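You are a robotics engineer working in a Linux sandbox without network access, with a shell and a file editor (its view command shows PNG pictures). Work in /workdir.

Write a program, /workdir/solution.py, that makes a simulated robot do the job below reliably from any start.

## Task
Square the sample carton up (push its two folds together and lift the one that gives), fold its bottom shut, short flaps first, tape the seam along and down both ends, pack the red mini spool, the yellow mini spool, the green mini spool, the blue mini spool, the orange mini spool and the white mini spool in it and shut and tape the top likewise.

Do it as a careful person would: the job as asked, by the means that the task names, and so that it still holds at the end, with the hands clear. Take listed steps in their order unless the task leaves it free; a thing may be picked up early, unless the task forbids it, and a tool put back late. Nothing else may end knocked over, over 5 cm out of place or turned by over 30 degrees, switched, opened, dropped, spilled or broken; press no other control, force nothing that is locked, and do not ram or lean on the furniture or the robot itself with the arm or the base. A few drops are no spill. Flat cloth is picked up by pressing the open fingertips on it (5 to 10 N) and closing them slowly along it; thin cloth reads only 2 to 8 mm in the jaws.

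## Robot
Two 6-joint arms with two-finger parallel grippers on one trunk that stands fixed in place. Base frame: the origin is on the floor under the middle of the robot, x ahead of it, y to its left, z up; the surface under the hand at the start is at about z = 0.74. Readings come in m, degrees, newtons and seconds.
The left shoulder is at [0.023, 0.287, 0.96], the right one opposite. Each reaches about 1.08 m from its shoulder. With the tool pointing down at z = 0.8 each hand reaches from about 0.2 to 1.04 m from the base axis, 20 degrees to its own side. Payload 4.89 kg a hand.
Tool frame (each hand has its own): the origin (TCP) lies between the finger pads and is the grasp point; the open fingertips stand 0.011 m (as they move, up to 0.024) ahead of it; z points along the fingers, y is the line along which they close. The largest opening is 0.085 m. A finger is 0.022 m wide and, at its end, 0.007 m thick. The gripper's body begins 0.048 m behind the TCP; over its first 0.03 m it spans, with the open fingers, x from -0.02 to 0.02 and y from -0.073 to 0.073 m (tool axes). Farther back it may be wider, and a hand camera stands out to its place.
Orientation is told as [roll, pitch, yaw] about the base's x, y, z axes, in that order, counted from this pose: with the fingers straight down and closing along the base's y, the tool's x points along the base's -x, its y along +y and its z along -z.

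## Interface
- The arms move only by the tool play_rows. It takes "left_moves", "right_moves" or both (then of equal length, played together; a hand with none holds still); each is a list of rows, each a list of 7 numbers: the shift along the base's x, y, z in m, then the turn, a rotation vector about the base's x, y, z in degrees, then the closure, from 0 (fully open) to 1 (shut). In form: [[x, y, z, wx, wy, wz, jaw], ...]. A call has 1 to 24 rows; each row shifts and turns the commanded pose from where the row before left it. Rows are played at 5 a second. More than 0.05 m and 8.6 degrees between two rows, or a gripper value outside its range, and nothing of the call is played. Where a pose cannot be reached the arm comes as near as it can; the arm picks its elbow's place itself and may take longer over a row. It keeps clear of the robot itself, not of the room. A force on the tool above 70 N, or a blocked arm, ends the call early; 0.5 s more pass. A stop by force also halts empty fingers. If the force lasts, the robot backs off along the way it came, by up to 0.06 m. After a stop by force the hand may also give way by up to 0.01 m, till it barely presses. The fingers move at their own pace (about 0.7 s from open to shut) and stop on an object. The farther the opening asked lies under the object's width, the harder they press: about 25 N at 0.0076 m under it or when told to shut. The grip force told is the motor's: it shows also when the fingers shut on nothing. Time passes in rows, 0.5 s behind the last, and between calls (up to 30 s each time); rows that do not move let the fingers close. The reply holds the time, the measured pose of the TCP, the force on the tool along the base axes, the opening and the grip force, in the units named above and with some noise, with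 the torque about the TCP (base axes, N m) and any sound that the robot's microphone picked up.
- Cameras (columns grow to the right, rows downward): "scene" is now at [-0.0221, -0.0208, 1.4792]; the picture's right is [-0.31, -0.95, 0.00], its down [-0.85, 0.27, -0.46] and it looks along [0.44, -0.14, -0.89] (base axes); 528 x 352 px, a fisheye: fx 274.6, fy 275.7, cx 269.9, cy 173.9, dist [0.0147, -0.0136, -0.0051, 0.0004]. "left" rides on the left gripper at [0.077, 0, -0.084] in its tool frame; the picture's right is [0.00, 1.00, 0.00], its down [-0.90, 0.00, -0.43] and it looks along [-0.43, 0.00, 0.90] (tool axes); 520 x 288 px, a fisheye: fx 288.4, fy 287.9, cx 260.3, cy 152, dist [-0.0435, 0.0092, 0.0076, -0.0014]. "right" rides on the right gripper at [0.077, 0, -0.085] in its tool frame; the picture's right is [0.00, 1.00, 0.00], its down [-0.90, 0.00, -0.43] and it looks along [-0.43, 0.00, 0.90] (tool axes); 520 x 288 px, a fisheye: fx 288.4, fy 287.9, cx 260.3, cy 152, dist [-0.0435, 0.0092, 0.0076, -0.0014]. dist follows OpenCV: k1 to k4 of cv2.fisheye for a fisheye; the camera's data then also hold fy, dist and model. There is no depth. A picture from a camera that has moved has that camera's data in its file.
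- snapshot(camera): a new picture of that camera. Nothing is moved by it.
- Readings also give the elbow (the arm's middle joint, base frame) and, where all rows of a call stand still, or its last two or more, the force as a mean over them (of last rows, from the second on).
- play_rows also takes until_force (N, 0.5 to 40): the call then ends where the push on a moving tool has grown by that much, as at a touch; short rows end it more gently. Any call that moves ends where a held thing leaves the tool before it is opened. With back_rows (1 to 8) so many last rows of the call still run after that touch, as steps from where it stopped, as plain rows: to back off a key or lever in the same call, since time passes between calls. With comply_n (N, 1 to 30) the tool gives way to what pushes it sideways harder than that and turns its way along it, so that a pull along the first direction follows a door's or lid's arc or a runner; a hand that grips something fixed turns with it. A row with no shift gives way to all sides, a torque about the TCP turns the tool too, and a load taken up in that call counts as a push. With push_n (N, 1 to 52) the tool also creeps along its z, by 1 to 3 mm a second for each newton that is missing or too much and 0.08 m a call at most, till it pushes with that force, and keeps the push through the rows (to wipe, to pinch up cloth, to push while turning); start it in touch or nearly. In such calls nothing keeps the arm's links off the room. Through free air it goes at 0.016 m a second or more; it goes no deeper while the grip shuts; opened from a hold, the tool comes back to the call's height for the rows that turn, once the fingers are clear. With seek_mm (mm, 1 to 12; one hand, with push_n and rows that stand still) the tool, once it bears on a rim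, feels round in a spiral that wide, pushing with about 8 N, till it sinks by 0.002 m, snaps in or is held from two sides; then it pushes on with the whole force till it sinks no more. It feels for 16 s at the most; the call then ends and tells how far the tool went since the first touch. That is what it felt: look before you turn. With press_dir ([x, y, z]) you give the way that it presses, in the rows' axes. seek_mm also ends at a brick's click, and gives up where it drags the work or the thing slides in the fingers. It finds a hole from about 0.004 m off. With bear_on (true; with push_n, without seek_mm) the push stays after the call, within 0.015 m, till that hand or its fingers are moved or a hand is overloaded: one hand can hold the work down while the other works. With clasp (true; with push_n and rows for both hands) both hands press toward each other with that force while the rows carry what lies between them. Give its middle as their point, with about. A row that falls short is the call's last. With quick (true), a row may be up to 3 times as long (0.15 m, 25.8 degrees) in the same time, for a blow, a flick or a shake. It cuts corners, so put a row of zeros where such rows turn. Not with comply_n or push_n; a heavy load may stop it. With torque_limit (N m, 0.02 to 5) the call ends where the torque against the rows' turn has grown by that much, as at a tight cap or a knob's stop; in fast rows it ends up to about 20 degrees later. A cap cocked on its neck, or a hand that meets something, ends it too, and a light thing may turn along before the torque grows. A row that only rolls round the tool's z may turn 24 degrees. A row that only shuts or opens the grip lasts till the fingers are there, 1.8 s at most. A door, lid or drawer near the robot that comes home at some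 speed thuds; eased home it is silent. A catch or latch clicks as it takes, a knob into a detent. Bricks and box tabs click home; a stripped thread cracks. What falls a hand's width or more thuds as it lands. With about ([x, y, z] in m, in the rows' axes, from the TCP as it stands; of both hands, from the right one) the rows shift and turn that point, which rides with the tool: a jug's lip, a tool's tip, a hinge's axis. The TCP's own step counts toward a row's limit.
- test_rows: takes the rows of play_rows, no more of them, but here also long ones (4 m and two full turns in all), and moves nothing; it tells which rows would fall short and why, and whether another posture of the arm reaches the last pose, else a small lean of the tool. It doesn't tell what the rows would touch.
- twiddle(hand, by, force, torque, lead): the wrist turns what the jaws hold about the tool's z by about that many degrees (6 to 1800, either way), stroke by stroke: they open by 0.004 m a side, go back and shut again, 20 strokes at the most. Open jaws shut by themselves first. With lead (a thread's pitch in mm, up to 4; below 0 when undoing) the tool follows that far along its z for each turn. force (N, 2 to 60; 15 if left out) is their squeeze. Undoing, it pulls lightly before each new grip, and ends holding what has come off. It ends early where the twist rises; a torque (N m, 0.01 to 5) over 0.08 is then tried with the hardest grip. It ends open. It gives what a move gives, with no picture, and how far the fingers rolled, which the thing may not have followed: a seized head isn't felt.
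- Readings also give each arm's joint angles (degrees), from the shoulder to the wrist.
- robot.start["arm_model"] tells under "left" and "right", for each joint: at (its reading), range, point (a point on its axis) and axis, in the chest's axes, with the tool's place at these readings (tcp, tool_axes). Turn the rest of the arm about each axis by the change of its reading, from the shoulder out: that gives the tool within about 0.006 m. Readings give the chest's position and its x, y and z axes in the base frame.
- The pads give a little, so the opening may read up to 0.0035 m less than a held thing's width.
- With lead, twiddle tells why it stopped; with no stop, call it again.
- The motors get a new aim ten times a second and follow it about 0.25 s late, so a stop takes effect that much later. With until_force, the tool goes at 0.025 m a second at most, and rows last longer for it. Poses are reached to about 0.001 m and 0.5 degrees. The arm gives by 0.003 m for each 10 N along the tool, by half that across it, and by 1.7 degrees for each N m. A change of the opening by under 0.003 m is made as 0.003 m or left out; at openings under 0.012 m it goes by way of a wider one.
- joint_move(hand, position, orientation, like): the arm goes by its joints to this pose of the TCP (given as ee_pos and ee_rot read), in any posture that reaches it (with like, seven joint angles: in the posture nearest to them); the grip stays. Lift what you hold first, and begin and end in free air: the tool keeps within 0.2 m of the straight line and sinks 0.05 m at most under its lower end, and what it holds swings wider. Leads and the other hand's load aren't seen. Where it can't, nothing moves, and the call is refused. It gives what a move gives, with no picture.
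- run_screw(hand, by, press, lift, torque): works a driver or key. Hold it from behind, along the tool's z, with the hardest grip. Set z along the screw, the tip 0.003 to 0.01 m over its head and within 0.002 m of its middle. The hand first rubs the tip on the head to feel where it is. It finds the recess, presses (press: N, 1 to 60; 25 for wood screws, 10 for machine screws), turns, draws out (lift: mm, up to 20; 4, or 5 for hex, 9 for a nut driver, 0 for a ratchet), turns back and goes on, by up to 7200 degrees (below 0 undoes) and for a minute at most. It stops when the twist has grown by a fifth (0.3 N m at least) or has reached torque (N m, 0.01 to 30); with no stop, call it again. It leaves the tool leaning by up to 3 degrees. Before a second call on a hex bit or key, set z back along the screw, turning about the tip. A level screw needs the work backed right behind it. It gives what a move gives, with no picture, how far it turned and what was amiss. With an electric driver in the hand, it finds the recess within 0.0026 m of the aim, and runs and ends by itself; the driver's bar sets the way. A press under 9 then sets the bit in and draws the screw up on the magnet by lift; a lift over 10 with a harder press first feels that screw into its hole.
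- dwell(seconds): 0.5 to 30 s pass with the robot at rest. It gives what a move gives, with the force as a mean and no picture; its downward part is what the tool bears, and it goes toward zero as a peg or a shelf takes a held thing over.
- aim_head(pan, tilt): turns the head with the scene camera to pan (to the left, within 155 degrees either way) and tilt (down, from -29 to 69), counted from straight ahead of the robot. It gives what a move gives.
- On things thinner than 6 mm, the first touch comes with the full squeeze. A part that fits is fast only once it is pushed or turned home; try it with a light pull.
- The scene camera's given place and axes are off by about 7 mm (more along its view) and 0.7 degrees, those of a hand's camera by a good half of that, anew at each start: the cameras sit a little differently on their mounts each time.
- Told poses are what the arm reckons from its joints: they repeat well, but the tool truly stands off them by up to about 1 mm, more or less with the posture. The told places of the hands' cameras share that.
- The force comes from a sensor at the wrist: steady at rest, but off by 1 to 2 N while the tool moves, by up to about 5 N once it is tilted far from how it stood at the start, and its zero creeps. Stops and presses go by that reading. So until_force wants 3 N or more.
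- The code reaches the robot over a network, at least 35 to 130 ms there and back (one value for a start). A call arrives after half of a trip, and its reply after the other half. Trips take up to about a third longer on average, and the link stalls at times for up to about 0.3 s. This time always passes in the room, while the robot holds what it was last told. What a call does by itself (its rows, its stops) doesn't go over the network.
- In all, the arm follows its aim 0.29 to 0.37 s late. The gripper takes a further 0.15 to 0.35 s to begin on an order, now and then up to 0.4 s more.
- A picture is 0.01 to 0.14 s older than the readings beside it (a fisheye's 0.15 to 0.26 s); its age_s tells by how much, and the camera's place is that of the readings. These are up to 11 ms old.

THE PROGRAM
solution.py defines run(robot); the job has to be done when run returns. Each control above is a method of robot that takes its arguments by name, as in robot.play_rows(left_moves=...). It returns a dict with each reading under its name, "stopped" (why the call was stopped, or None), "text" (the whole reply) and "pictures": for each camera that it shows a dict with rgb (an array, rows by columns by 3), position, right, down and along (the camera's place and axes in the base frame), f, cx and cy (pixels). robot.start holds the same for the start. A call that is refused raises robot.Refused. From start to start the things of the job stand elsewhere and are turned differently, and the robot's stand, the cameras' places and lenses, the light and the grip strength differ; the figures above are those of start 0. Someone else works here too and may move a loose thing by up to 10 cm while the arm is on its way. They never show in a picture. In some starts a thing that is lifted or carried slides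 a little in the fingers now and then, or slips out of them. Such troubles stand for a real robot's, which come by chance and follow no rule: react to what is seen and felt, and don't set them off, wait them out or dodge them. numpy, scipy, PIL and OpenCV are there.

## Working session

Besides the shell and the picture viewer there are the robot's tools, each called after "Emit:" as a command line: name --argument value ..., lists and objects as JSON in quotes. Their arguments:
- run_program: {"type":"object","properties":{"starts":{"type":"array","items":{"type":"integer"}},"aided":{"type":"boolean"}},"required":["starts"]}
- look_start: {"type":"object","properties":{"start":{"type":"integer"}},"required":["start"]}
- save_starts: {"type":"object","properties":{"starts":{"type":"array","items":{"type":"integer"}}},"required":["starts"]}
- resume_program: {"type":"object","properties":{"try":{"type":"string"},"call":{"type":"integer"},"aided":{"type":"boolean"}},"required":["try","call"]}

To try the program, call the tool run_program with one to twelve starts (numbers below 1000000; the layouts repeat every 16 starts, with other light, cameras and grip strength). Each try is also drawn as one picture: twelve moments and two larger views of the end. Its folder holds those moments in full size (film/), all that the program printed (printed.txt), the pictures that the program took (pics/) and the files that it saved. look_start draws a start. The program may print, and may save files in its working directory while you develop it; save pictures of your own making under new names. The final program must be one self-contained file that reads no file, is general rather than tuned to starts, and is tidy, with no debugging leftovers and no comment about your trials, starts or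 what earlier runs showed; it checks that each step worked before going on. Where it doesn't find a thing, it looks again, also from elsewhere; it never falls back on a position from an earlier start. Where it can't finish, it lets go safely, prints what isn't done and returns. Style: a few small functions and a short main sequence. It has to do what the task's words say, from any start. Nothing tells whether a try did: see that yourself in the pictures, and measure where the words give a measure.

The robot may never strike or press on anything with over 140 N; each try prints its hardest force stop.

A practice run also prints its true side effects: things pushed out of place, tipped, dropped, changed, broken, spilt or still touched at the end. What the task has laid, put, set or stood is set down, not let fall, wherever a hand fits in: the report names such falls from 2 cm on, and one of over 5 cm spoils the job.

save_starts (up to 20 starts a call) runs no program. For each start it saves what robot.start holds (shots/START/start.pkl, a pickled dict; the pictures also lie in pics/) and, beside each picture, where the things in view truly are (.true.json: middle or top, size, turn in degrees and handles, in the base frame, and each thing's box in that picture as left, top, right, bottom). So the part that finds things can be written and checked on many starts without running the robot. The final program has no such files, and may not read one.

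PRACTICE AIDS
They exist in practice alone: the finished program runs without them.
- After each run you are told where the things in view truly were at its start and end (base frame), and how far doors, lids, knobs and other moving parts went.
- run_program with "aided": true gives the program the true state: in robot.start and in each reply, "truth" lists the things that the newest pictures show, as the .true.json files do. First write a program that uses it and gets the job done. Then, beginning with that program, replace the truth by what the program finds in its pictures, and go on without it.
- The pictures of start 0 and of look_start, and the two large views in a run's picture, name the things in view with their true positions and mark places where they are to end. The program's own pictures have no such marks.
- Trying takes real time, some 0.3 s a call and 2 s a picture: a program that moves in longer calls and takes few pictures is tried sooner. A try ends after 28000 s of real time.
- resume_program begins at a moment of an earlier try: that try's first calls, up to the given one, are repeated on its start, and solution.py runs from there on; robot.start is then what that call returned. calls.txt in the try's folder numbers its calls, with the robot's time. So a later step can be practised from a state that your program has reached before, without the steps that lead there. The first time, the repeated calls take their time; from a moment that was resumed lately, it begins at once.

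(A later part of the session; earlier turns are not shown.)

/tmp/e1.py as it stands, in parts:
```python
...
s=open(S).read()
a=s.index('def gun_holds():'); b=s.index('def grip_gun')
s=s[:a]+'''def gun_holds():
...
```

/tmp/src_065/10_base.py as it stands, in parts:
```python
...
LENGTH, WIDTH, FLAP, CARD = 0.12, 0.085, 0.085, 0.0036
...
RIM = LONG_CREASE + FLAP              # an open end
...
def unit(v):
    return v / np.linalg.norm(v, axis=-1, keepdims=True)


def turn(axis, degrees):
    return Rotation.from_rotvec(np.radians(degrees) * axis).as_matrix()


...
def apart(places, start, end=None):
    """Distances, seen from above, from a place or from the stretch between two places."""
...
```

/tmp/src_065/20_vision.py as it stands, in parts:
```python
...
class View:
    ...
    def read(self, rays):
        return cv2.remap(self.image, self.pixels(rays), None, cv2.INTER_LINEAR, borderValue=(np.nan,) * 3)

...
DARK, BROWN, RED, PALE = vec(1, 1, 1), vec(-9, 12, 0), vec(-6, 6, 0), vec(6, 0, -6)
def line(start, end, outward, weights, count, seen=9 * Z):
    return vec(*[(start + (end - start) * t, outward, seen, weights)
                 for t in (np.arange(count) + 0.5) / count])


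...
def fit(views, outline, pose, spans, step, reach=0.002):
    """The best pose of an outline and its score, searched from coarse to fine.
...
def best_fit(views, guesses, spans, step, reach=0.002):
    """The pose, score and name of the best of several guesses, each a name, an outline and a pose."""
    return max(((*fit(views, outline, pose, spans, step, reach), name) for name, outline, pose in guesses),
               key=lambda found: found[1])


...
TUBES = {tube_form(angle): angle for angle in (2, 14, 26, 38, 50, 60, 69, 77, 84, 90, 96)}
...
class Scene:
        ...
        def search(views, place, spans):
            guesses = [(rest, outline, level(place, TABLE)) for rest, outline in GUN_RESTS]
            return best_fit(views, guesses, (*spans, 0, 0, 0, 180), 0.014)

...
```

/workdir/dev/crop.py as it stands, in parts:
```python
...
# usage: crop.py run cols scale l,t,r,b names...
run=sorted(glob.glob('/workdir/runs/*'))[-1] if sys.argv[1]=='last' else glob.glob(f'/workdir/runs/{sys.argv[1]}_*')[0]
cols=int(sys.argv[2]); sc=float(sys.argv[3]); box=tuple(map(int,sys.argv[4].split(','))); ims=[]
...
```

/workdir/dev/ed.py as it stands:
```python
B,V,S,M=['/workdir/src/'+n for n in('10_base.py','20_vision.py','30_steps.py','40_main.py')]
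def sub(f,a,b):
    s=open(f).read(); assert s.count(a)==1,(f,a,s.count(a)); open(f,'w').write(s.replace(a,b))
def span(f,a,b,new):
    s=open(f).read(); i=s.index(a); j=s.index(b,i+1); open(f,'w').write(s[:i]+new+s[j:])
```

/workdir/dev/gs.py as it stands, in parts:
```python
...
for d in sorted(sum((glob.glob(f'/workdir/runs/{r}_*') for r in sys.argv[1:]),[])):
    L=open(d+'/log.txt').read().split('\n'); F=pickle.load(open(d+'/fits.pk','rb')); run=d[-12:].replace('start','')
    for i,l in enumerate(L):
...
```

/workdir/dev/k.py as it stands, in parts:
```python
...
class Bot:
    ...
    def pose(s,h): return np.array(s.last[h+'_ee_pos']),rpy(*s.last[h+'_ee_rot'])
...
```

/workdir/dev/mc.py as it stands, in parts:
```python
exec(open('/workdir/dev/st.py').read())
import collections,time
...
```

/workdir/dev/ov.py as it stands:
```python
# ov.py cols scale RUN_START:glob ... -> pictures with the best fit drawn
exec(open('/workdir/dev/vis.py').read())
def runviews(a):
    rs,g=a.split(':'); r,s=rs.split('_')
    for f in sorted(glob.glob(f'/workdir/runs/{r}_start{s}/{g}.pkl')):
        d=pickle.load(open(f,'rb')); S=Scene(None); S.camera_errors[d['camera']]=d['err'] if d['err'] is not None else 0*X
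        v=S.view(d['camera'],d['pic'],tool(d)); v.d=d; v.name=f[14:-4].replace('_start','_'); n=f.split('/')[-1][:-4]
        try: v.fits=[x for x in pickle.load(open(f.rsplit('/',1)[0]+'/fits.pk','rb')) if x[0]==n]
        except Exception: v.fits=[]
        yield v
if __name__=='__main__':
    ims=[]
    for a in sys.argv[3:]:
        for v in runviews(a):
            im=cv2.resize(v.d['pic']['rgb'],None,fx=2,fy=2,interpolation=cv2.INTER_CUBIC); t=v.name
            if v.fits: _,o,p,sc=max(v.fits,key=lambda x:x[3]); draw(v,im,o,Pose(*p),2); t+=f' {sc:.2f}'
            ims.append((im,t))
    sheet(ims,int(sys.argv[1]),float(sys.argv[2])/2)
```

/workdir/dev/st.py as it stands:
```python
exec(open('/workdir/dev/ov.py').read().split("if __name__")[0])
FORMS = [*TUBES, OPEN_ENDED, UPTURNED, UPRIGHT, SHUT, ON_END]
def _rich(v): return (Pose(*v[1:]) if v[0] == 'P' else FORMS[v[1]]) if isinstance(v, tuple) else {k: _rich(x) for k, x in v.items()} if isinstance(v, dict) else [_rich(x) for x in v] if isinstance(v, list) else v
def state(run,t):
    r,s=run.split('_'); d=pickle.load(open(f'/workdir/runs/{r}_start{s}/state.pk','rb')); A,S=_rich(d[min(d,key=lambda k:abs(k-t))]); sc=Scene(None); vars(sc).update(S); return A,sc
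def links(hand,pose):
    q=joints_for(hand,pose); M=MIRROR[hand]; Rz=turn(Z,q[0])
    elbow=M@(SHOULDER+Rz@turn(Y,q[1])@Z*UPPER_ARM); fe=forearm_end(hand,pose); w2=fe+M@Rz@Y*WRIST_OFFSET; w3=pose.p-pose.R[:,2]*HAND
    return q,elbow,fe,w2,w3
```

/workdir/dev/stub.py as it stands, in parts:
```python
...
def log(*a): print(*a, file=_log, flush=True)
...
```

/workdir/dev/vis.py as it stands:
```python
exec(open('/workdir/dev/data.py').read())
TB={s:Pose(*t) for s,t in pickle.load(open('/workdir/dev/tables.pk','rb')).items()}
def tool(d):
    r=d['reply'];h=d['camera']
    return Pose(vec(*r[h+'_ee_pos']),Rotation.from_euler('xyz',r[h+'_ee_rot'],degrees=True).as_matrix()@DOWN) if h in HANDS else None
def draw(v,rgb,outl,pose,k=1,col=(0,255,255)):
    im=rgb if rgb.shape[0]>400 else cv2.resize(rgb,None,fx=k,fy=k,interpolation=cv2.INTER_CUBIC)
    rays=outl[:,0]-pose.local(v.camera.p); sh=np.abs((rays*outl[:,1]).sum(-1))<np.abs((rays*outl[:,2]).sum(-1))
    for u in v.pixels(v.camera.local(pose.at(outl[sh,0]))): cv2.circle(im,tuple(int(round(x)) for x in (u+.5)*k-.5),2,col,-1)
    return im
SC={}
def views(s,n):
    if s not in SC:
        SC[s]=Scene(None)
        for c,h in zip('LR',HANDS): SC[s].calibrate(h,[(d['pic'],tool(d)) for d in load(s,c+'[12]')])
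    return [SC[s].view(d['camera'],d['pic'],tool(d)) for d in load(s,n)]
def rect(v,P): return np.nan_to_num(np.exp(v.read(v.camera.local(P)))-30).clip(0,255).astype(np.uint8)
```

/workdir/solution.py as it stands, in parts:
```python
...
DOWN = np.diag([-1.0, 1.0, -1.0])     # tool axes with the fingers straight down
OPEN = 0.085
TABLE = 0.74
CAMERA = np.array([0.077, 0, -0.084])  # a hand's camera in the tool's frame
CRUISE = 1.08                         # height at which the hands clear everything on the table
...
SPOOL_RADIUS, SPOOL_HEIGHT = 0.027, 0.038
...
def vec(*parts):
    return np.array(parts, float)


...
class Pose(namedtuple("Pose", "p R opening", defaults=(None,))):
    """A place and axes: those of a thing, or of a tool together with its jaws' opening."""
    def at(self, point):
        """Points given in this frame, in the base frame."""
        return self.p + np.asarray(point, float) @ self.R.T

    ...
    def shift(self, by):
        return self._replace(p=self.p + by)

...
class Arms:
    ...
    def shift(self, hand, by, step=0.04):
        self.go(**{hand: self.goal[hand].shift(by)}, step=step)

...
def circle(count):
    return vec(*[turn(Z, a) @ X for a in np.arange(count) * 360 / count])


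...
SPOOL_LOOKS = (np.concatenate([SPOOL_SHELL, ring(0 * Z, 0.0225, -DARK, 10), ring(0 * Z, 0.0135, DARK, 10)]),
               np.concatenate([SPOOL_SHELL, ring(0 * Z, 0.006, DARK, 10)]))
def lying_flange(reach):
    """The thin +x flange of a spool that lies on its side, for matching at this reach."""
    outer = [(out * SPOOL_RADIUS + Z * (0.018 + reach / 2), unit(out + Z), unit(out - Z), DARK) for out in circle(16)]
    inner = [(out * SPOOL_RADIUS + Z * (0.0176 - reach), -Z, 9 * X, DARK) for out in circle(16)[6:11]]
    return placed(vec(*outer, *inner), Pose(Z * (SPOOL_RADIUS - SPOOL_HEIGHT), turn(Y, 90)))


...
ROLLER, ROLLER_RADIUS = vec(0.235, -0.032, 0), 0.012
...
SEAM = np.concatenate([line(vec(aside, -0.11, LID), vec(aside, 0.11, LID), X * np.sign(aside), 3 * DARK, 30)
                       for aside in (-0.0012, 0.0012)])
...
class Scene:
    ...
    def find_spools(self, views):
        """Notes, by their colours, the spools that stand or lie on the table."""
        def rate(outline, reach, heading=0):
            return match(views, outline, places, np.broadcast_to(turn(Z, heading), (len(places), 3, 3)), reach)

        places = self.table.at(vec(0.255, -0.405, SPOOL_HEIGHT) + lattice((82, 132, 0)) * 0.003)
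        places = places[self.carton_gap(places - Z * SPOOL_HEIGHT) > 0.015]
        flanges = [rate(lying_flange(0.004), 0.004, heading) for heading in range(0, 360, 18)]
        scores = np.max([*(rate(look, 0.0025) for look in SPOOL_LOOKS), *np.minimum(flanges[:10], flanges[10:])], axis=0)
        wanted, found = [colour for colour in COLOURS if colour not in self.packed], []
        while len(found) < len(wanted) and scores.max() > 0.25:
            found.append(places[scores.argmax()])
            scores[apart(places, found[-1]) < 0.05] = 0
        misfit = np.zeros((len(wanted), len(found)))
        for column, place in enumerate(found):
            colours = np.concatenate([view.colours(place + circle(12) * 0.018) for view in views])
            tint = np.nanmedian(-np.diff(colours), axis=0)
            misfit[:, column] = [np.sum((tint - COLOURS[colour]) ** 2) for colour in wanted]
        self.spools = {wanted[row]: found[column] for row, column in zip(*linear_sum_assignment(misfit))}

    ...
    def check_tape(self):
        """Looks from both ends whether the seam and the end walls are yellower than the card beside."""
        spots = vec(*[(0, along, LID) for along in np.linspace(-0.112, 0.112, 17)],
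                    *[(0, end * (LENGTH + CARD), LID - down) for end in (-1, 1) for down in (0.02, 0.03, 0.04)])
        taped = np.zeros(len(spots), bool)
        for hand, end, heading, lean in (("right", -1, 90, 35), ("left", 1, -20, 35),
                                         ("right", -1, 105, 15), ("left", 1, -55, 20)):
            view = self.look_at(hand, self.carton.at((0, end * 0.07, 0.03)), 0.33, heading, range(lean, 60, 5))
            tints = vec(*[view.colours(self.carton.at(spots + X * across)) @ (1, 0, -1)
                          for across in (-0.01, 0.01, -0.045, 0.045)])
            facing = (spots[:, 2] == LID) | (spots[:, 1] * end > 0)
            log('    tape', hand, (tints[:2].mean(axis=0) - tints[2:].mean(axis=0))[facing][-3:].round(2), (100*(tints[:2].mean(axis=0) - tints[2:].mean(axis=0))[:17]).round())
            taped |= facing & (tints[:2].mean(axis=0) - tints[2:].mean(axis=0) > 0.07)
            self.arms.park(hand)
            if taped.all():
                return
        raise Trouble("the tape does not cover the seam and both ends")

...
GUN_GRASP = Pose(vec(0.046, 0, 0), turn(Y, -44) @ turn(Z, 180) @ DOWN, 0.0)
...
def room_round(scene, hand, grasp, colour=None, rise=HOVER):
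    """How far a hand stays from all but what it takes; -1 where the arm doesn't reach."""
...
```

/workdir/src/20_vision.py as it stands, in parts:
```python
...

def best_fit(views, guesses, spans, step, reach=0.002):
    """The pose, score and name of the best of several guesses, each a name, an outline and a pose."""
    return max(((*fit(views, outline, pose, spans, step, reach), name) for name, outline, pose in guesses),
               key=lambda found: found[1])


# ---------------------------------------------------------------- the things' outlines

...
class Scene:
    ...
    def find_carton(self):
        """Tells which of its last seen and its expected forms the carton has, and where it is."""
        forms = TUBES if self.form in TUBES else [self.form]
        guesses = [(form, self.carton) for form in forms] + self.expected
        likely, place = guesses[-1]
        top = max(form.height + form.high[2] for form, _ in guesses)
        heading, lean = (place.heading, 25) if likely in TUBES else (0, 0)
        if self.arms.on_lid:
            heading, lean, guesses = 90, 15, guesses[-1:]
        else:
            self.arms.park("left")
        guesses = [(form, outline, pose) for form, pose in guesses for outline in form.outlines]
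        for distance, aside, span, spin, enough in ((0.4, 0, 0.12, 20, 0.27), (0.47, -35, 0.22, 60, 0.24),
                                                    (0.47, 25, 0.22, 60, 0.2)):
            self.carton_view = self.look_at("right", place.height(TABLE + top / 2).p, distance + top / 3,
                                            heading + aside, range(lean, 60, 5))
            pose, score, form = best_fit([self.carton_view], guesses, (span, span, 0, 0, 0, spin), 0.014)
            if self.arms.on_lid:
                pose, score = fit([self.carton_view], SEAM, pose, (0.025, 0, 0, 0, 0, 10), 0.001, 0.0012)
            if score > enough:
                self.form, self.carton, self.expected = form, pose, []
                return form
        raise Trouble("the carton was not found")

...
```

View /workdir/pics/v.png

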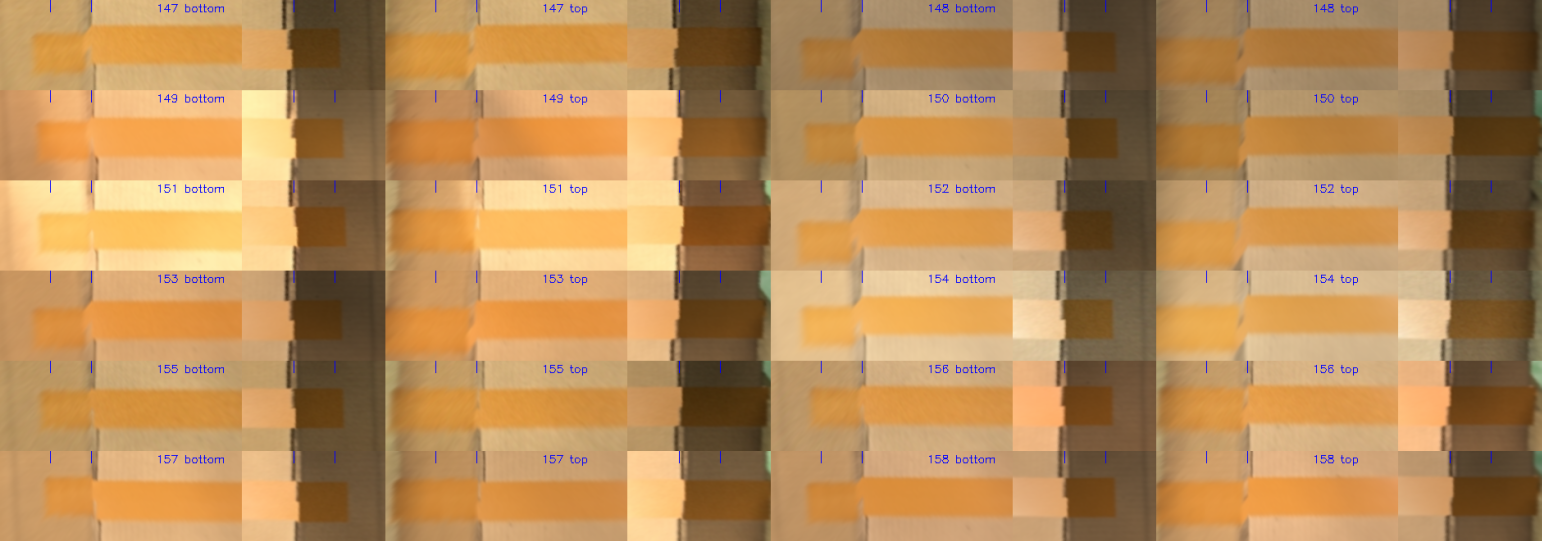

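```bash
cd /workdir; cat > dev/pk.py <<'EOF'
# pk.py RUN -> the open carton just before its top is folded, for each start
exec(open('/workdir/dev/st.py').read())
ims=[]
for d in sorted(glob.glob(f'/workdir/runs/{sys.argv[1]}_*')):
    L=open(d+'/log.txt').read(); run=d[-12:].replace('start','')
    if '## fold the top' not in L: continue
    n=re.search(r'# (p\d+)_',L.split('## fold the top')[1])[1]; v=next(runviews(f'{run}:{n}*'))
    im=cv2.resize(np.uint8(v.d['pic']['rgb'])[40:288,130:390,::-1],None,fx=.95,fy=.95); cv2.putText(im,run,(4,14),0,.5,(255,0,255),1); ims.append(im)
ims+=[ims[0]*0]*(-len(ims)%6)
cv2.imwrite('/workdir/pics/v.png',np.vstack([np.hstack(ims[i:i+6]) for i in range(0,len(ims),6)]))
EOF
python3 dev/pk.py 065; for s in 149 151; do awk '/## square/,/## fold the b/' runs/065_start$s/log.txt | grep -vE 'fit .*s0\.[0-2]|look_at|find_cart|let_go' | cut -c1-150 | head -42; done
```

```text
## square the carton up 84.5
    fit 2 [ 0.7016 -0.0963  0.74  ] h-31.0 d[0 0 0][0.  0.  0.2] s0.44
109.1 open_tube.tr l[773 30 821] e[0 0 0] F[-1 1 0] o0 r[540 -366 826] e[1 1 -1] F[1 -1 -2] o60 
110.8 open_tube. l[773 29 763] e[0 -1 1] F[-2 1 4] o0 r[539 -368 766] e[0 -1 0] F[0 0 -2] o60 
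114.0 lead. l[768 20 765] e[10 16 2] F[22 40 4] o0 r[547 -355 765] e[-7 -13 1] F[-25 -41 5] o61 
116.2 lead. l[768 20 763] e[10 16 0] F[24 41 0] o0 r[548 -354 777] e[-6 -13 0] F[-25 -41 2] o60 
120.6 lead. l[767 20 763] e[1 2 0] F[3 7 3] o0 r[559 -336 851] e[0 -2 1] F[-3 -6 -1] o60 
131.7 lead. l[718 -60 945] e[-1 -1 0] F[0 4 2] o0 r[608 -254 916] e[0 -1 1] F[-1 -5 -2] o60 
169.8 lead. l[777 36 764] e[-1 -2 0] F[-2 0 3] o0 r[579 -301 908] e[0 0 0] F[-1 -1 -5] o60 
    fit 2 [ 0.5976 -0.0189  0.74  ] h-31.6 d[-129   13    0][ 0.   0.  -0.6] s0.34
    fit 77 [ 0.7013 -0.1002  0.74  ] h-30.4 d[ 2 -4  0][0.  0.  0.6] s0.34
    fit 84 [ 0.6938 -0.1135  0.74  ] h-31.0 d[  2 -19   0][0. 0. 0.] s0.34
  !! 186.7 Trouble('the carton is not square')
## square the carton up 199.7
## stand it bottom up 205.2
    fit 2 [ 0.5976 -0.0081  0.74  ] h-31.8 d[-140   39    0][ 0.   0.  -4.7] s0.34
    fit 77 [ 0.7018 -0.0984  0.74  ] h-30.4 d[-6  6  0][ 0.   0.  -3.2] s0.37
    fit 84 [ 0.6934 -0.1137  0.74  ] h-30.6 d[ -6 -12   0][ 0.   0.  -3.5] s0.37
    fit 90 [ 0.6835 -0.1283  0.74  ] h-30.7 d[ -8 -29   0][ 0.   0.  -3.5] s0.30
223.1 quarter_t.tr l[776 26 826] e[0 0 0] F[-2 2 2] o85 r[610 -255 825] e[0 1 0] F[0 -2 -6] o85 
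225.1 quarter_t. l[764 6 826] e[2 4 0] F[3 11 1] o86 r[623 -233 826] e[-1 -1 0] F[-4 -9 -7] o85 
230.3 quarter_t. l[643 -18 894] e[0 3 -1] F[-3 11 1] o86 r[677 -294 895] e[1 -2 0] F[-1 -12 -2] o86 
233.3 quarter_t. l[639 6 875] e[0 0 0] F[-2 1 2] o85 r[680 -318 875] e[1 1 0] F[-2 -3 -2] o85 
235.1 quarter_t. l[640 6 955] e[0 -1 0] F[-2 2 1] o85 r[680 -318 954] e[0 1 -1] F[-2 -2 -5] o85 
    fit box [ 0.6624 -0.1582  0.876 ] h8.4 d[ 2 -2  0][0.  0.  1.3] s0.54
    fit  [ 0.6651 -0.1689  0.876 ] h7.0 d[  3 -13   0][0. 0. 0.] s0.42
    fit  [ 0.6634 -0.1625  0.876 ] h8.0 d[ 3 -7  0][0. 0. 1.] s0.43
    fit  [ 0.6618 -0.153   0.876 ] h8.0 d[2 3 0][0. 0. 1.] s0.42
    fit  [ 0.6606 -0.1469  0.876 ] h8.6 d[2 9 0][0.  0.  1.6] s0.46
## fold the bottom shut 247.1
## square the carton up 83.6
    fit 2 [ 0.8226 -0.1662  0.74  ] h-0.0 d[ 1 -1  0][0.  0.  0.1] s0.48
101.0 open_tube.tr l[818 -20 822] e[-1 1 0] F[2 2 1] o0 r[823 -482 827] e[1 0 1] F[0 0 0] o60 
103.0 open_tube. l[818 -21 764] e[0 1 2] F[-1 2 6] o0 r[823 -482 766] e[0 0 0] F[0 0 0] o60 
106.0 lead. l[822 -35 764] e[3 16 2] F[0 44 8] o0 r[822 -469 766] e[0 -17 2] F[-1 -42 2] o61 
108.2 lead. l[822 -35 764] e[4 17 1] F[0 44 8] o0 r[823 -468 780] e[0 -17 3] F[0 -40 3] o61 
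112.5 lead. l[820 -33 764] e[1 2 1] F[3 7 3] o0 r[823 -445 850] e[0 -2 1] F[1 -5 0] o60 
123.8 lead. l[819 -126 945] e[0 0 -1] F[3 4 0] o0 r[823 -350 915] e[0 -1 1] F[1 -1 1] o61 
162.0 lead. l[819 -13 765] e[0 -1 1] F[0 -1 4] o0 r[822 -405 908] e[0 0 0] F[0 1 -2] o60 
    fit 2 [ 0.6869 -0.1491  0.74  ] h-0.3 d[-136   17    0][ 0.   0.  -0.3] s0.35
    fit 77 [ 0.8212 -0.1653  0.74  ] h1.9 d[-1  1  0][0.  0.  1.9] s0.33
  !! 175.3 Trouble('the carton is not square')
## square the carton up 186.9
    fit 77 [ 0.8224 -0.17    0.74  ] h1.0 d[136 -20   0][0.  0.  1.3] s0.35
    fit 84 [ 0.8232 -0.1818  0.74  ] h-0.1 d[136 -32   0][0.  0.  0.3] s0.36
## stand it bottom up 190.8
    fit 2 [ 0.6872 -0.1405  0.74  ] h-0.3 d[-136   41    0][ 0.   0.  -0.2] s0.34
    fit 77 [ 0.8215 -0.1661  0.74  ] h1.7 d[-2 16  0][0.  0.  1.8] s0.36
    fit 84 [ 0.8232 -0.1818  0.74  ] h0.2 d[0 0 0][0.  0.  0.3] s0.31
207.7 quarter_t.tr l[818 -22 826] e[-1 0 0] F[3 2 -1] o85 r[828 -348 826] e[0 1 0] F[0 3 -3] o85 
209.7 quarter_t. l[819 -46 826] e[0 3 0] F[2 12 -1] o85 r[827 -323 826] e[0 -2 0] F[0 -6 -2] o86 
214.9 quarter_t. l[714 -88 895] e[0 3 0] F[0 10 -2] o85 r[764 -361 895] e[1 -2 0] F[3 -8 -2] o86 
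217.9 quarter_t. l[709 -64 875] e[-1 0 0] F[1 1 -2] o85 r[767 -385 875] e[0 1 0] F[2 1 -2] o85 
219.7 quarter_t. l[709 -64 955] e[-1 0 0] F[2 1 -2] o85 r[768 -386 955] e[0 1 0] F[0 1 -2] o85 
    fit 2 [ 0.8911 -0.1509  0.74  ] h10.4 d[70 13  0][0.  0.  8.7] s0.34
    fit 60 [ 0.7796 -0.1853  0.74  ] h10.3 d[-42 -18   0][0.  0.  8.6] s0.34
    fit 69 [ 0.7619 -0.1481  0.74  ] h11.2 d[-59  20   0][0.  0.  9.5] s0.30
    fit 77 [ 0.7604 -0.1561  0.74  ] h10.8 d[-61  12   0][0.  0.  9.1] s0.30
    fit 84 [ 0.7726 -0.2432  0.74  ] h9.9 d[-51 -76   0][0.  0.  8.2] s0.30
    fit 90 [ 0.7753 -0.2611  0.74  ] h10.2 d[-49 -94   0][0.  0.  8.5] s0.32
    fit 96 [ 0.7789 -0.2789  0.74  ] h10.2 d[ -46 -112    0][0.  0.  8.5] s0.33
    fit box [ 0.7405 -0.2246  0.876 ] h10.8 d[1 0 0][0.  0.  0.7] s0.56
    fit  [ 0.7433 -0.2357  0.876 ] h9.4 d[  2 -11   0][ 0.   0.  -0.8] s0.44
    fit  [ 0.7396 -0.227   0.876 ] h11.1 d[ 0 -2  0][0. 0. 1.] s0.49
    fit  [ 0.7396 -0.2199  0.876 ] h10.8 d[1 5 0][0.  0.  0.6] s0.48
    fit  [ 0.7381 -0.214   0.876 ] h11.1 d[ 1 11  0][0.  0.  0.9] s0.48
## fold the bottom shut 232.0
```

View /workdir/pics/v.png

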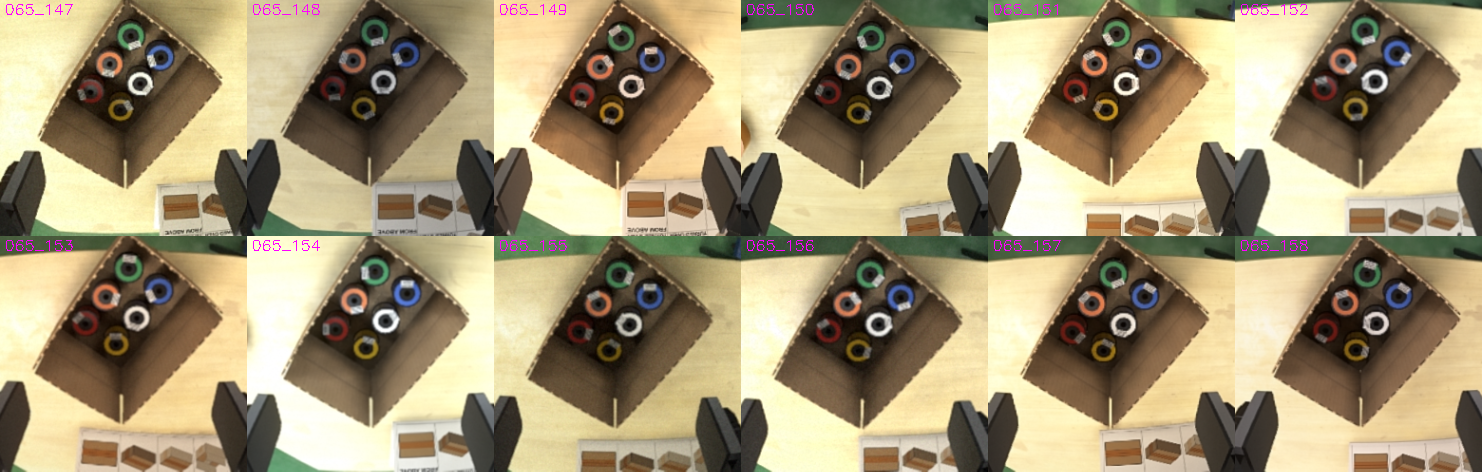

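```bash
cd /workdir; grep -E '#' runs/065_start151/log.txt | awk '/## square/,/## fold the b/' | head -9; grep -E '#' runs/065_start149/log.txt | awk '/## square/,/## fold the b/' | head -4; python3 - <<'EOF'
import re
for r in ('151','149'):
    L=open(f'/workdir/runs/065_start{r}/log.txt').read().split('## square')[1:]
    print(r,[re.findall(r'# (p\d+)',x)[:3] for x in L])
EOF
```

```text
## square the carton up 83.6
  # p009_find_carton 
  # p010_find_carton 
## square the carton up 186.9
  # p011_find_carton 
## stand it bottom up 190.8
  # p012_find_carton 
  # p013_find_carton 
## fold the bottom shut 232.0
## square the carton up 84.5
  # p010_find_carton 
  # p011_find_carton 
## square the carton up 199.7
151 [['p009', 'p010'], ['p011', 'p012', 'p013']]
149 [['p010', 'p011'], ['p012', 'p013', 'p014']]
```

```bash
cd /workdir && python3 dev/ov.py 2 1.4 '065_151:p010*' '065_151:p012*' '065_149:p011*' '065_149:p012*'
```

```text
(no output)
```

View /workdir/pics/v.png

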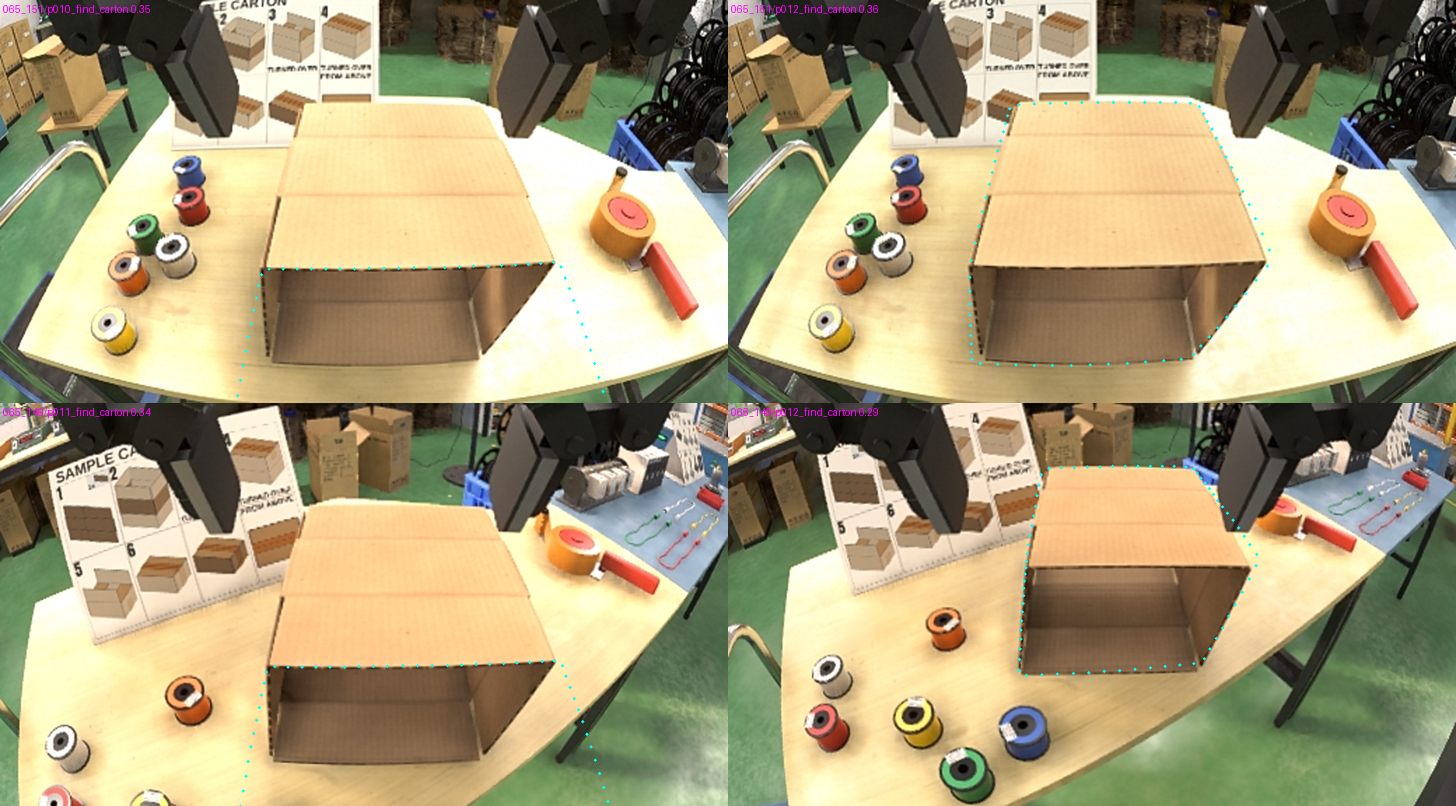

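```bash
cd /workdir && cat > /tmp/g1.py <<'EOF'
exec(open('/workdir/dev/st.py').read())
from multiprocessing import Pool
def tube2(angle):
    rising = turn(X, 90 - angle) @ Z
    top = Z * CARD + rising * 2 * WIDTH - X * RIM
    f=next(f for f in TUBES if TUBES[f]==angle)
    return np.concatenate([f.outlines[0], line(top - Y * LENGTH, top + Y * LENGTH, unit(X+Z), DARK, 12)[:12*(angle>10)]])
NEW={a:tube2(a) for a in TUBES.values()}
def one(d):
    L=open(d+'/log.txt').read(); run=d.split('/')[-1].replace('start','')
    if '## stand it' not in L: return ''
    ns=re.findall(r'# (p\d+)_find_c[a-z]+ ?(.*)',L.split('## square')[1])[:2]
    t=float(re.search(r'## square the carton up (\S+)',L)[1]); _,s=state(run,t); o=run
    for n,tr in ns:
        v=next(runviews(f'{run}:{n}*'))
        r={a:fit([v],ol,s.carton,(.12,.12,0,0,0,20),.014) for a,ol in NEW.items() if a in (2,14,60,69,77,84,90)}
        b=sorted(r,key=lambda a:-r[a][1]); old=np.argsort([-x[3] for x in v.fits]); A=list(TUBES.values())
        o+=' | '+' '.join(f'{a}:{r[a][1]*100:.0f}' for a in b[:3])+f' (2:{r[2][1]*100:.0f}) old {A[old[0]]}:{v.fits[old[0]][3]*100:.0f} '+''.join(re.findall(r'lw=\d+',tr))
    return o
with Pool(2) as p:
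    for o in p.imap(one,sorted(glob.glob('/workdir/runs/042_*')+glob.glob('/workdir/runs/065_*')+glob.glob('/workdir/runs/054_start12[4-9]'))): print(o,flush=True)
EOF
OMP_NUM_THREADS=1 timeout 560 python3 /tmp/g1.py
```

```text
042_32 | 2:44 60:31 69:29 (2:44) old 2:44 lw=2 | 84:41 77:37 90:35 (2:31) old 77:37 lw=81
042_34 | 2:44 84:25 14:22 (2:44) old 2:44 lw=2 | 77:40 84:36 90:36 (2:31) old 77:39 lw=80
042_35 | 2:45 14:22 60:21 (2:45) old 2:45 lw=2 | 84:37 90:32 77:31 (2:28) old 77:35 lw=81
042_37 | 2:42 14:23 69:23 (2:42) old 2:42 lw=2 | 84:42 90:37 77:37 (2:33) old 84:37 lw=80
042_39 | 2:46 77:24 69:23 (2:46) old 2:46 lw=2 | 84:34 2:30 90:29 (2:30) old 77:32 lw=81
042_8 | 2:44 77:27 69:26 (2:44) old 2:44 lw=2 | 84:39 77:34 90:32 (2:30) old 77:39 lw=81
054_124 | 2:50 77:29 69:28 (2:50) old 2:50  | 84:40 77:35 90:33 (2:32) old 84:37 
054_125 | 2:41 14:26 69:25 (2:41) old 2:41  | 77:41 84:39 90:30 (2:29) old 77:41 
054_126 | 2:37 77:27 69:26 (2:37) old 2:37  | 84:36 77:36 90:31 (2:28) old 77:39 
054_127 | 2:45 77:28 84:24 (2:45) old 2:45  | 84:42 90:35 77:35 (2:29) old 84:38 
054_128 | 2:36 60:29 69:27 (2:36) old 2:36  | 84:39 77:36 90:33 (2:28) old 77:36 

065_147 | 2:49 14:25 77:25 (2:49) old 2:49  | 84:39 2:33 90:32 (2:33) old 84:35 
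065_148 | 2:45 77:26 69:24 (2:45) old 2:45  | 84:34 90:31 2:29 (2:29) old 77:30 
065_149 | 2:44 14:25 77:25 (2:44) old 2:44  | 84:39 2:34 77:34 (2:34) old 2:34 
065_150 | 2:45 77:24 14:23 (2:45) old 2:45  | 84:41 90:35 2:31 (2:31) old 84:37 
065_151 | 2:48 77:24 14:23 (2:48) old 2:48  | 2:35 84:34 77:30 (2:35) old 2:35 
065_152 | 2:48 77:25 69:23 (2:48) old 2:48  | 84:37 90:32 2:30 (2:30) old 84:32 
065_153 | 2:52 14:25 77:24 (2:52) old 2:52  | 84:42 77:38 90:37 (2:31) old 77:39 
065_154 | 2:44 69:22 77:19 (2:44) old 2:44  | 84:39 77:36 90:33 (2:30) old 77:39 
065_155 | 2:38 77:23 84:22 (2:38) old 2:38  | 84:41 77:40 90:36 (2:31) old 77:41 
065_156 | 2:42 60:28 69:28 (2:42) old 2:42  | 84:39 77:38 90:32 (2:31) old 77:38 
065_157 | 2:41 14:28 69:25 (2:41) old 2:41  | 77:39 84:36 2:32 (2:32) old 77:41 
065_158 | 2:44 77:27 69:25 (2:44) old 2:44  | 84:38 77:35 90:32 (2:30) old 77:38 
```

```bash
cd /workdir && cat > /tmp/e5.py <<'EOF'
exec(open('/workdir/dev/ed.py').read())
span(V,'def best_fit','# ---------------------------------------------------------------- the things','''def best_fit(views, guesses, spans, step, reach=0.002, doubt=0.0):
    """The pose, score and name of the best of several guesses, each a name, an outline and a pose.

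    doubt is what counts against a fit for each metre that it lies off its guess."""
    fits = [(*fit(views, outline, pose, spans, step, reach), name, pose) for name, outline, pose in guesses]
    return max(fits, key=lambda found: found[1] - doubt * apart(found[0].p, found[3].p))[:3]


''')
sub(V,'guesses, (span, span, 0, 0, 0, spin), 0.014)','guesses, (span, span, 0, 0, 0, spin), 0.014, doubt=0.7)')
EOF
python3 /tmp/e5.py; cat > /tmp/g2.py <<'EOF'
# effect of the penalty on all logged carton choices: changes and smallest margins to a different kind of form
import re,glob,numpy as np
M=[]
for d in sorted(sum((glob.glob(f'/workdir/runs/{r}_*') for r in ('053','054','060','065')),[])):
    for blk in re.findall(r'# (p\d+)_find_carton.*\n((?:    fit .*\n)+)',open(d+'/log.txt').read()):
        F=[(m[0],np.hypot(*map(float,m[1].split()[:2]))/1000,float(m[2])) for m in re.findall(r'fit (\w*) .* d\[([^]]*)\].* s(\S+)',blk[1])]
        if len(F)<2 or (len(F)==2 and F[1][0]==''): continue
        kind=[];k=0
        for i,f in enumerate(F):
            if f[0]=='box': k=i+10
            kind.append((0 if int(f[0])<70 else 1) if f[0].isdigit() else k)
        s=np.array([f[2] for f in F]); p=s-.7*np.array([f[1] for f in F]); a,b=s.argmax(),p.argmax()
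        if kind[a]!=kind[b]: print('changed',d[-12:],blk[0],F[a],F[b])
        o=[i for i in range(len(F)) if kind[i]!=kind[b]]
        if o: j=max(o,key=lambda i:p[i]); M.append((round(p[b]-p[j],2),d[-12:],blk[0],F[b][::2],F[j][::2]))
for m in sorted(M)[:8]: print(*m)
EOF
python3 /tmp/g2.py
```

```text
changed 065_start149 p011 ('2', np.float64(0.12965338406690355), 0.34) ('77', np.float64(0.00447213595499958), 0.34)
changed 065_start151 p010 ('2', np.float64(0.13705838172107535), 0.35) ('77', np.float64(0.0014142135623730952), 0.33)
0.02 065_start152 p008 ('77', 0.32) ('69', 0.31)
0.03 065_start149 p012 ('2', 0.29) ('77', 0.29)
0.04 060_start144 p014 ('84', 0.34) ('69', 0.3)
0.05 053_start112 p014 ('84', 0.35) ('69', 0.3)
0.05 053_start120 p009 ('77', 0.33) ('69', 0.29)
0.05 060_start140 p013 ('77', 0.33) ('69', 0.3)
0.06 053_start120 p008 ('77', 0.33) ('69', 0.28)
0.06 060_start135 p011 ('77', 0.34) ('69', 0.29)
```

```bash
cd /workdir && cat dev/build; awk 'length>115 {print FILENAME": "FNR": "length}' src/*.py; grep -n 'log(' src/*.py | cut -c1-80; python3 -m pyflakes --version 2>/dev/null; sed -n '/^GUN_GRASP/,/^def take_gun/p' src/30_steps.py; ls runs/065_start147/pics | head -8; ls runs/065_start147/pics | wc -l; cat dev/tp.py
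```

```text
#!/bin/bash
cd /workdir; if [ -z "$1" ]; then cat src/*.py > solution.py; else cat src/*.py dev/stub.py dev/$1.py > solution.py; fi; python3 -m py_compile solution.py
src/20_vision.py: 154: 118
src/20_vision.py: 296: 121
src/20_vision.py: 349: 116
src/20_vision.py: 384: 176
src/20_vision.py:13:        self.image = np.log(cv2.GaussianBlur(np.float32(pict
src/20_vision.py:370:        log('    new cells', len(covered))
src/20_vision.py:384:            log('    tape', hand, (tints[:2].mean(axis=0) -
GUN_GRASP = Pose(vec(0.046, 0, 0), turn(Y, -44) @ turn(Z, 180) @ DOWN, 0.0)
GUN_CORNERS = vec(*[(x, y, z) for z in (-0.028, 0.028) for x, y in
                    ((-0.06, 0), (0.09, 0.066), (0.125, 0.081), (0.175, 0.065), (0.247, -0.025), (0.24, -0.044))])


def gun_holds():
    """Grasps in the gun's frame, each with whether it is firm enough to turn the gun over by."""
    faces = np.eye(3), turn(X, 180)
    for face in faces:
        yield Pose(GUN_GRASP.p, face @ GUN_GRASP.R, 0.06), True
    for face, (lean, roll) in product(faces, ((20, 180), (0, 180), (0, 0), (-25, 0), (-45, 0))):
        yield Pose(X * -0.018, face @ turn(Y, -lean) @ turn(Z, roll) @ DOWN, 0.07), False
    for place, angles in ((X * -0.018, (-110, -140, -80, -170)), (vec(0.124, -0.006, 0), (-100, -120, -80, -60)),
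                          (ROLLER, (-70, -100, -45, -20))):
        for angle, side in product(angles, (1, -1)):
            outward = turn(Z, angle) @ X
            grasp = Pose(place, np.column_stack([np.cross(outward, side * Z), side * Z, -outward]), OPEN)
            if apart(grasp.at(CAMERA), X * -0.06, ROLLER) > 0.055:
                yield grasp, False


def grip_gun(arms, grasp):
    arms.rebase("right")
    arms.go(right=grasp, step=0.015)
    if arms.grip("right", 0) < 0.017:
        raise Trouble("the hand missed the gun")


def plan_gun_move(scene, stray, target):
    """The hand's poses that bring the gun to a target, just over the table all the way; or None."""
    arrived = stray.shift(target.at(GUN_MIDDLE) - stray.at(GUN_MIDDLE))
    way = [blend(a, b, t) for a, b in ((stray, arrived), (arrived, target)) for t in np.linspace(0, 1, 13)]
    way = [stray, *(gun.shift(Z * (TABLE + 0.015 - gun.at(GUN_CORNERS)[:, 2].min())) for gun in way), target]
    gaps = [scene.carton_gap(gun.at(GUN_CORNERS) * (1, 1, 0) + Z * TABLE).min() for gun in way]
    if min(gaps) < min(gaps[0] - 0.005, 0.005):
        return None
    overturns = abs(stray.R[2, 2] - target.R[2, 2]) > 0.1
    for grasp, firm in gun_holds():
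        path = [gun.carry(grasp) for gun in way]
        path = [path[0].back(0.07), *path, path[-1].back(0.07)]
        if (firm or not overturns) and all(room_round(scene, "right", pose, rise=0) > 0 for pose in path):
            return path
    return None


def move_gun(arms, scene, path):
    arms.travel(right=path[0], over=scene.clear_height + 0.03)
    grip_gun(arms, path[1])
    arms.held = Load("right")
    arms.go(right=[pose.jaws(0) for pose in path[2:-1]], step=0.015, spin=6)
    arms.release("right", path[-1].opening)
    arms.go(right=path[-1], step=0.02)


def draw_gun_closer(arms, scene, stray, way):
    """Presses the fingertips on the roll and draws the gun along by it."""
    roll = stray.at(HUB * (1, 1, 0))
    over = roll + Z * (roll[2] - TABLE + 0.015)
    for short, lean, heading in product((0, 0.02, 0.04), (20, 35, 50, 60), (0, 25, -25, 50, 75)):
        tips = tip_on(over - X * short, Z, turn(Z, heading) @ turn(Y, -lean) @ turn(Z, 145) @ DOWN, 0)
        if all(room_round(scene, "right", tips.shift(way * t - Z * 0.025), rise=0.025) > 0 for t in (0, 0.5, 1)):
            break
    else:
        raise Trouble("the gun is out of reach")
    arms.travel(right=tips)
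    arms.press("right", -Z, 20, 0.045)
    arms.shift("right", way, step=0.012)
    arms.shift("right", Z * 0.06)


def locate_gun(arms, scene):
    """Finds a lost gun and, grasp by grasp, gets it to lie or stand as the hand takes it for work."""
    place = level(scene.work.p + vec(0.06, -0.41, 0), TABLE)
    place = place.shift(-Y * max(0, 0.18 - scene.carton_gap(place.p)))
    spins = [place.spin(degrees) for degrees in (0, 40, -40, 80, -80, 120, -120, 160, -160)]
    targets = [spin.carry(rest) for spin in spins for rest in (LYING, level((0, 0), 0, 20).carry(STANDING))]
    targets += [spin.carry(rest) for spin in spins for rest in (OVERTURNED, ON_BACK)]
    for _ in range(8):
        gun = scene.find_gun()
        if any(rows_needed(gun, ready, 0.1, 25) == 1 for ready in (scene.gun_rest, *targets[:2])):
            return gun
        way = (place.p - gun.at(GUN_MIDDLE)) * (1, 1, 0)
        moves = [target for target in targets if rows_needed(gun, target, 0.05, 12) > 1]
        moves += [gun.shift(turn(Z, aside) @ way * 0.4) for aside in (0, 45) if np.linalg.norm(way) > 0.15]
        path = next(filter(None, (plan_gun_move(scene, gun, target) for target in moves)), None)
        if path:
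            move_gun(arms, scene, path)
        else:
            draw_gun_closer(arms, scene, gun, unit(way) * 0.16)
    raise Trouble("the gun could not be set right")


def take_gun(arms, scene):
000_left.json
000_left.png
000_right.json
000_right.png
000_scene.json
000_scene.png
003_left.json
003_left.png
112
# tp.py RUN start... : unfolded far wall | lid | near wall, from the last check of bottom and top
__name__='x'
exec(open('/workdir/dev/ov.py').read())
rows=[]; k=.001
for st in sys.argv[2:]:
    L=open(f'/workdir/runs/{sys.argv[1]}_start{st}/log.txt').read(); row=[]
    for which in ('bottom','top'):
        secs=[x for x in L.split('## ')[1:] if x.startswith('tape the '+which) and 'check_tape' in x]
        if not secs: row.append(np.zeros((110,470,3),np.uint8)); continue
        sec=secs[-1]; m=re.findall(r'fit box \[(.*?)\] h(\S+)',sec)[-1]; p=vec(*m[0].split()); box=level(p,p[2],float(m[1]))
        vr,vl=[next(runviews(f'{sys.argv[1]}_{st}:{n}')) for n in re.findall(r'p\d+_check_tape',sec)[:2]]
        s,w=np.meshgrid((np.arange(470)-235)*k,(np.arange(110)-55)*k); E=LENGTH+CARD
        P=box.at(np.stack([w,np.clip(s,-E,E),LID-np.maximum(0,np.abs(s)-E)],-1))
        im=np.where((s<.06)[...,None],rect(vr,P),rect(vl,P)).copy()
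        for d in (0,.05):
            for g in (1,-1): x=int(235+g*(E+d)/k); cv2.line(im,(x,0),(x,14),(0,0,255))
        cv2.putText(im,st+' '+which,(190,14),0,.45,(0,0,255)); row.append(im)
    rows.append(np.hstack(row))
if len(rows)>4:
    rows+=[rows[0]*0]*(len(rows)%2); im=cv2.resize(np.hstack([np.vstack(rows[::2]),np.vstack(rows[1::2])]),None,fx=.82,fy=.82,interpolation=cv2.INTER_AREA)
else: im=cv2.resize(np.vstack(rows),None,fx=1.4,fy=1.4)
cv2.imwrite('/workdir/pics/v.png',im[...,::-1])
```

```bash
cd /workdir && cat > /tmp/e6.py <<'EOF'
exec(open('/workdir/dev/ed.py').read())
sub(V,"        log('    new cells', len(covered))\n","")
span(V,"            log('    tape'","            taped |=","")
sub(V,'''    outer = [(out * SPOOL_RADIUS + Z * (0.018 + reach / 2), unit(out + Z), unit(out - Z), DARK) for out in circle(16)]
    inner = [(out * SPOOL_RADIUS + Z * (0.0176 - reach), -Z, 9 * X, DARK) for out in circle(16)[6:11]]''','''    rim = circle(16)
    outer = [(out * SPOOL_RADIUS + Z * (0.018 + reach / 2), unit(out + Z), unit(out - Z), DARK) for out in rim]
    inner = [(out * SPOOL_RADIUS + Z * (0.0176 - reach), -Z, 9 * X, DARK) for out in rim[6:11]]''')
sub(V,'''        scores = np.max([*(rate(look, 0.0025) for look in SPOOL_LOOKS), *np.minimum(flanges[:10], flanges[10:])], axis=0)
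''','''        upright = [rate(look, 0.0025) for look in SPOOL_LOOKS]
        scores = np.max([*upright, *np.minimum(flanges[:10], flanges[10:])], axis=0)
''')
sub(V,'''            pose, score, form = best_fit([self.carton_view], guesses, (span, span, 0, 0, 0, spin), 0.014, doubt=0.7)
            if self.arms.on_lid:
                pose, score = fit([self.carton_view], SEAM,''','''            views = [self.carton_view]
            pose, score, form = best_fit(views, guesses, (span, span, 0, 0, 0, spin), 0.014, doubt=0.7)
            if self.arms.on_lid:
                pose, score = fit(views, SEAM,''')
sub(B,'CAMERA = np.array([0.077, 0, -0.084])  #','CAMERA = X * 0.077 - Z * 0.084        #')
span(S,'GUN_CORNERS = vec','def grip_gun','''GUN_PROFILE = (-0.06, 0), (0.09, 0.066), (0.125, 0.081), (0.175, 0.065), (0.247, -0.025), (0.24, -0.044)
GUN_CORNERS = vec(*[(x, y, z) for z in (-0.028, 0.028) for x, y in GUN_PROFILE])


def gun_holds():
    """Grasps in the gun's frame, each with whether it is firm enough to turn the gun over by."""
    handle, belly, faces = X * -0.018, vec(0.124, -0.006, 0), (np.eye(3), turn(X, 180))
    for face in faces:
        yield Pose(GUN_GRASP.p, face @ GUN_GRASP.R, 0.06), True
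    for face, (lean, roll) in product(faces, ((20, 180), (0, 180), (0, 0), (-25, 0), (-45, 0))):
        yield Pose(handle, face @ turn(Y, -lean) @ turn(Z, roll) @ DOWN, 0.07), False
    for place, angles in ((handle, (-110, -140, -80, -170)), (belly, (-100, -120, -80, -60)),
                          (ROLLER, (-70, -100, -45, -20))):
        for angle, side in product(angles, (1, -1)):
            outward = turn(Z, angle) @ X
            grasp = Pose(place, np.column_stack([np.cross(outward, side * Z), side * Z, -outward]), OPEN)
            if apart(grasp.at(CAMERA), X * -0.06, ROLLER) > 0.055:
                yield grasp, False


''')
sub(S,'''        if all(room_round(scene, "right", tips.shift(way * t - Z * 0.025), rise=0.025) > 0 for t in (0, 0.5, 1)):''','''        pressing = [tips.shift(way * t - Z * 0.025) for t in (0, 0.5, 1)]
        if all(room_round(scene, "right", pose, rise=0.025) > 0 for pose in pressing):''')
EOF
python3 /tmp/e6.py; dev/build; awk 'length>112' solution.py | wc -l; grep -nE '\blog\(|pickle|open\(|truth' solution.py | cut -c1-100; python3 - <<'EOF'
import ast,re,builtins
s=open('/workdir/solution.py').read(); t=ast.parse(s)
defs={n.name for n in ast.walk(t) if isinstance(n,(ast.FunctionDef,ast.ClassDef))}|{n.id for n in ast.walk(t) if isinstance(n,ast.Name) and isinstance(n.ctx,ast.Store)}|{a.asname or a.name for n in ast.walk(t) if isinstance(n,(ast.Import,ast.ImportFrom)) for a in n.names}
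used={n.id for n in ast.walk(t) if isinstance(n,ast.Name) and isinstance(n.ctx,ast.Load)}; attrs={n.attr for n in ast.walk(t) if isinstance(n,ast.Attribute)}
print('unused',defs-used-attrs); print('undefined',used-defs-set(dir(builtins))-{n.arg for n in ast.walk(t) if isinstance(n,ast.arg)})
EOF
python3 dev/dry.py 0 8 | cut -c1-100; cp solution.py /tmp/final_066.py; tail -12 solution.py
```

```text
2
358:        self.image = np.log(cv2.GaussianBlur(np.float32(picture["rgb"]), (0, 0), 0.7) + 30)
unused {'_', '__init__', 'run'}
undefined {'trouble'}
0 833 ml-30 ml0 ml0 ml-50 mr-140/-45 G G pl-90 pl-10 pl-30/25 pl-20 pl0 pl-50 pl0 G {'ton up/lead1:l
8 734 G pl0 pl0 pl-20 pl0 pl-10 pl0 G {} 


def run(robot):
    arms = Arms(robot)
    scene = Scene(arms)
    to_do = list(STEPS)
    while to_do and attempt(STEPS[to_do[0]], arms, scene, 7):
        to_do.pop(0)
    if to_do:
        arms.on_lid = False
        attempt(let_go, arms, scene, 2)
        print("Not done:", "; ".join(to_do))
```

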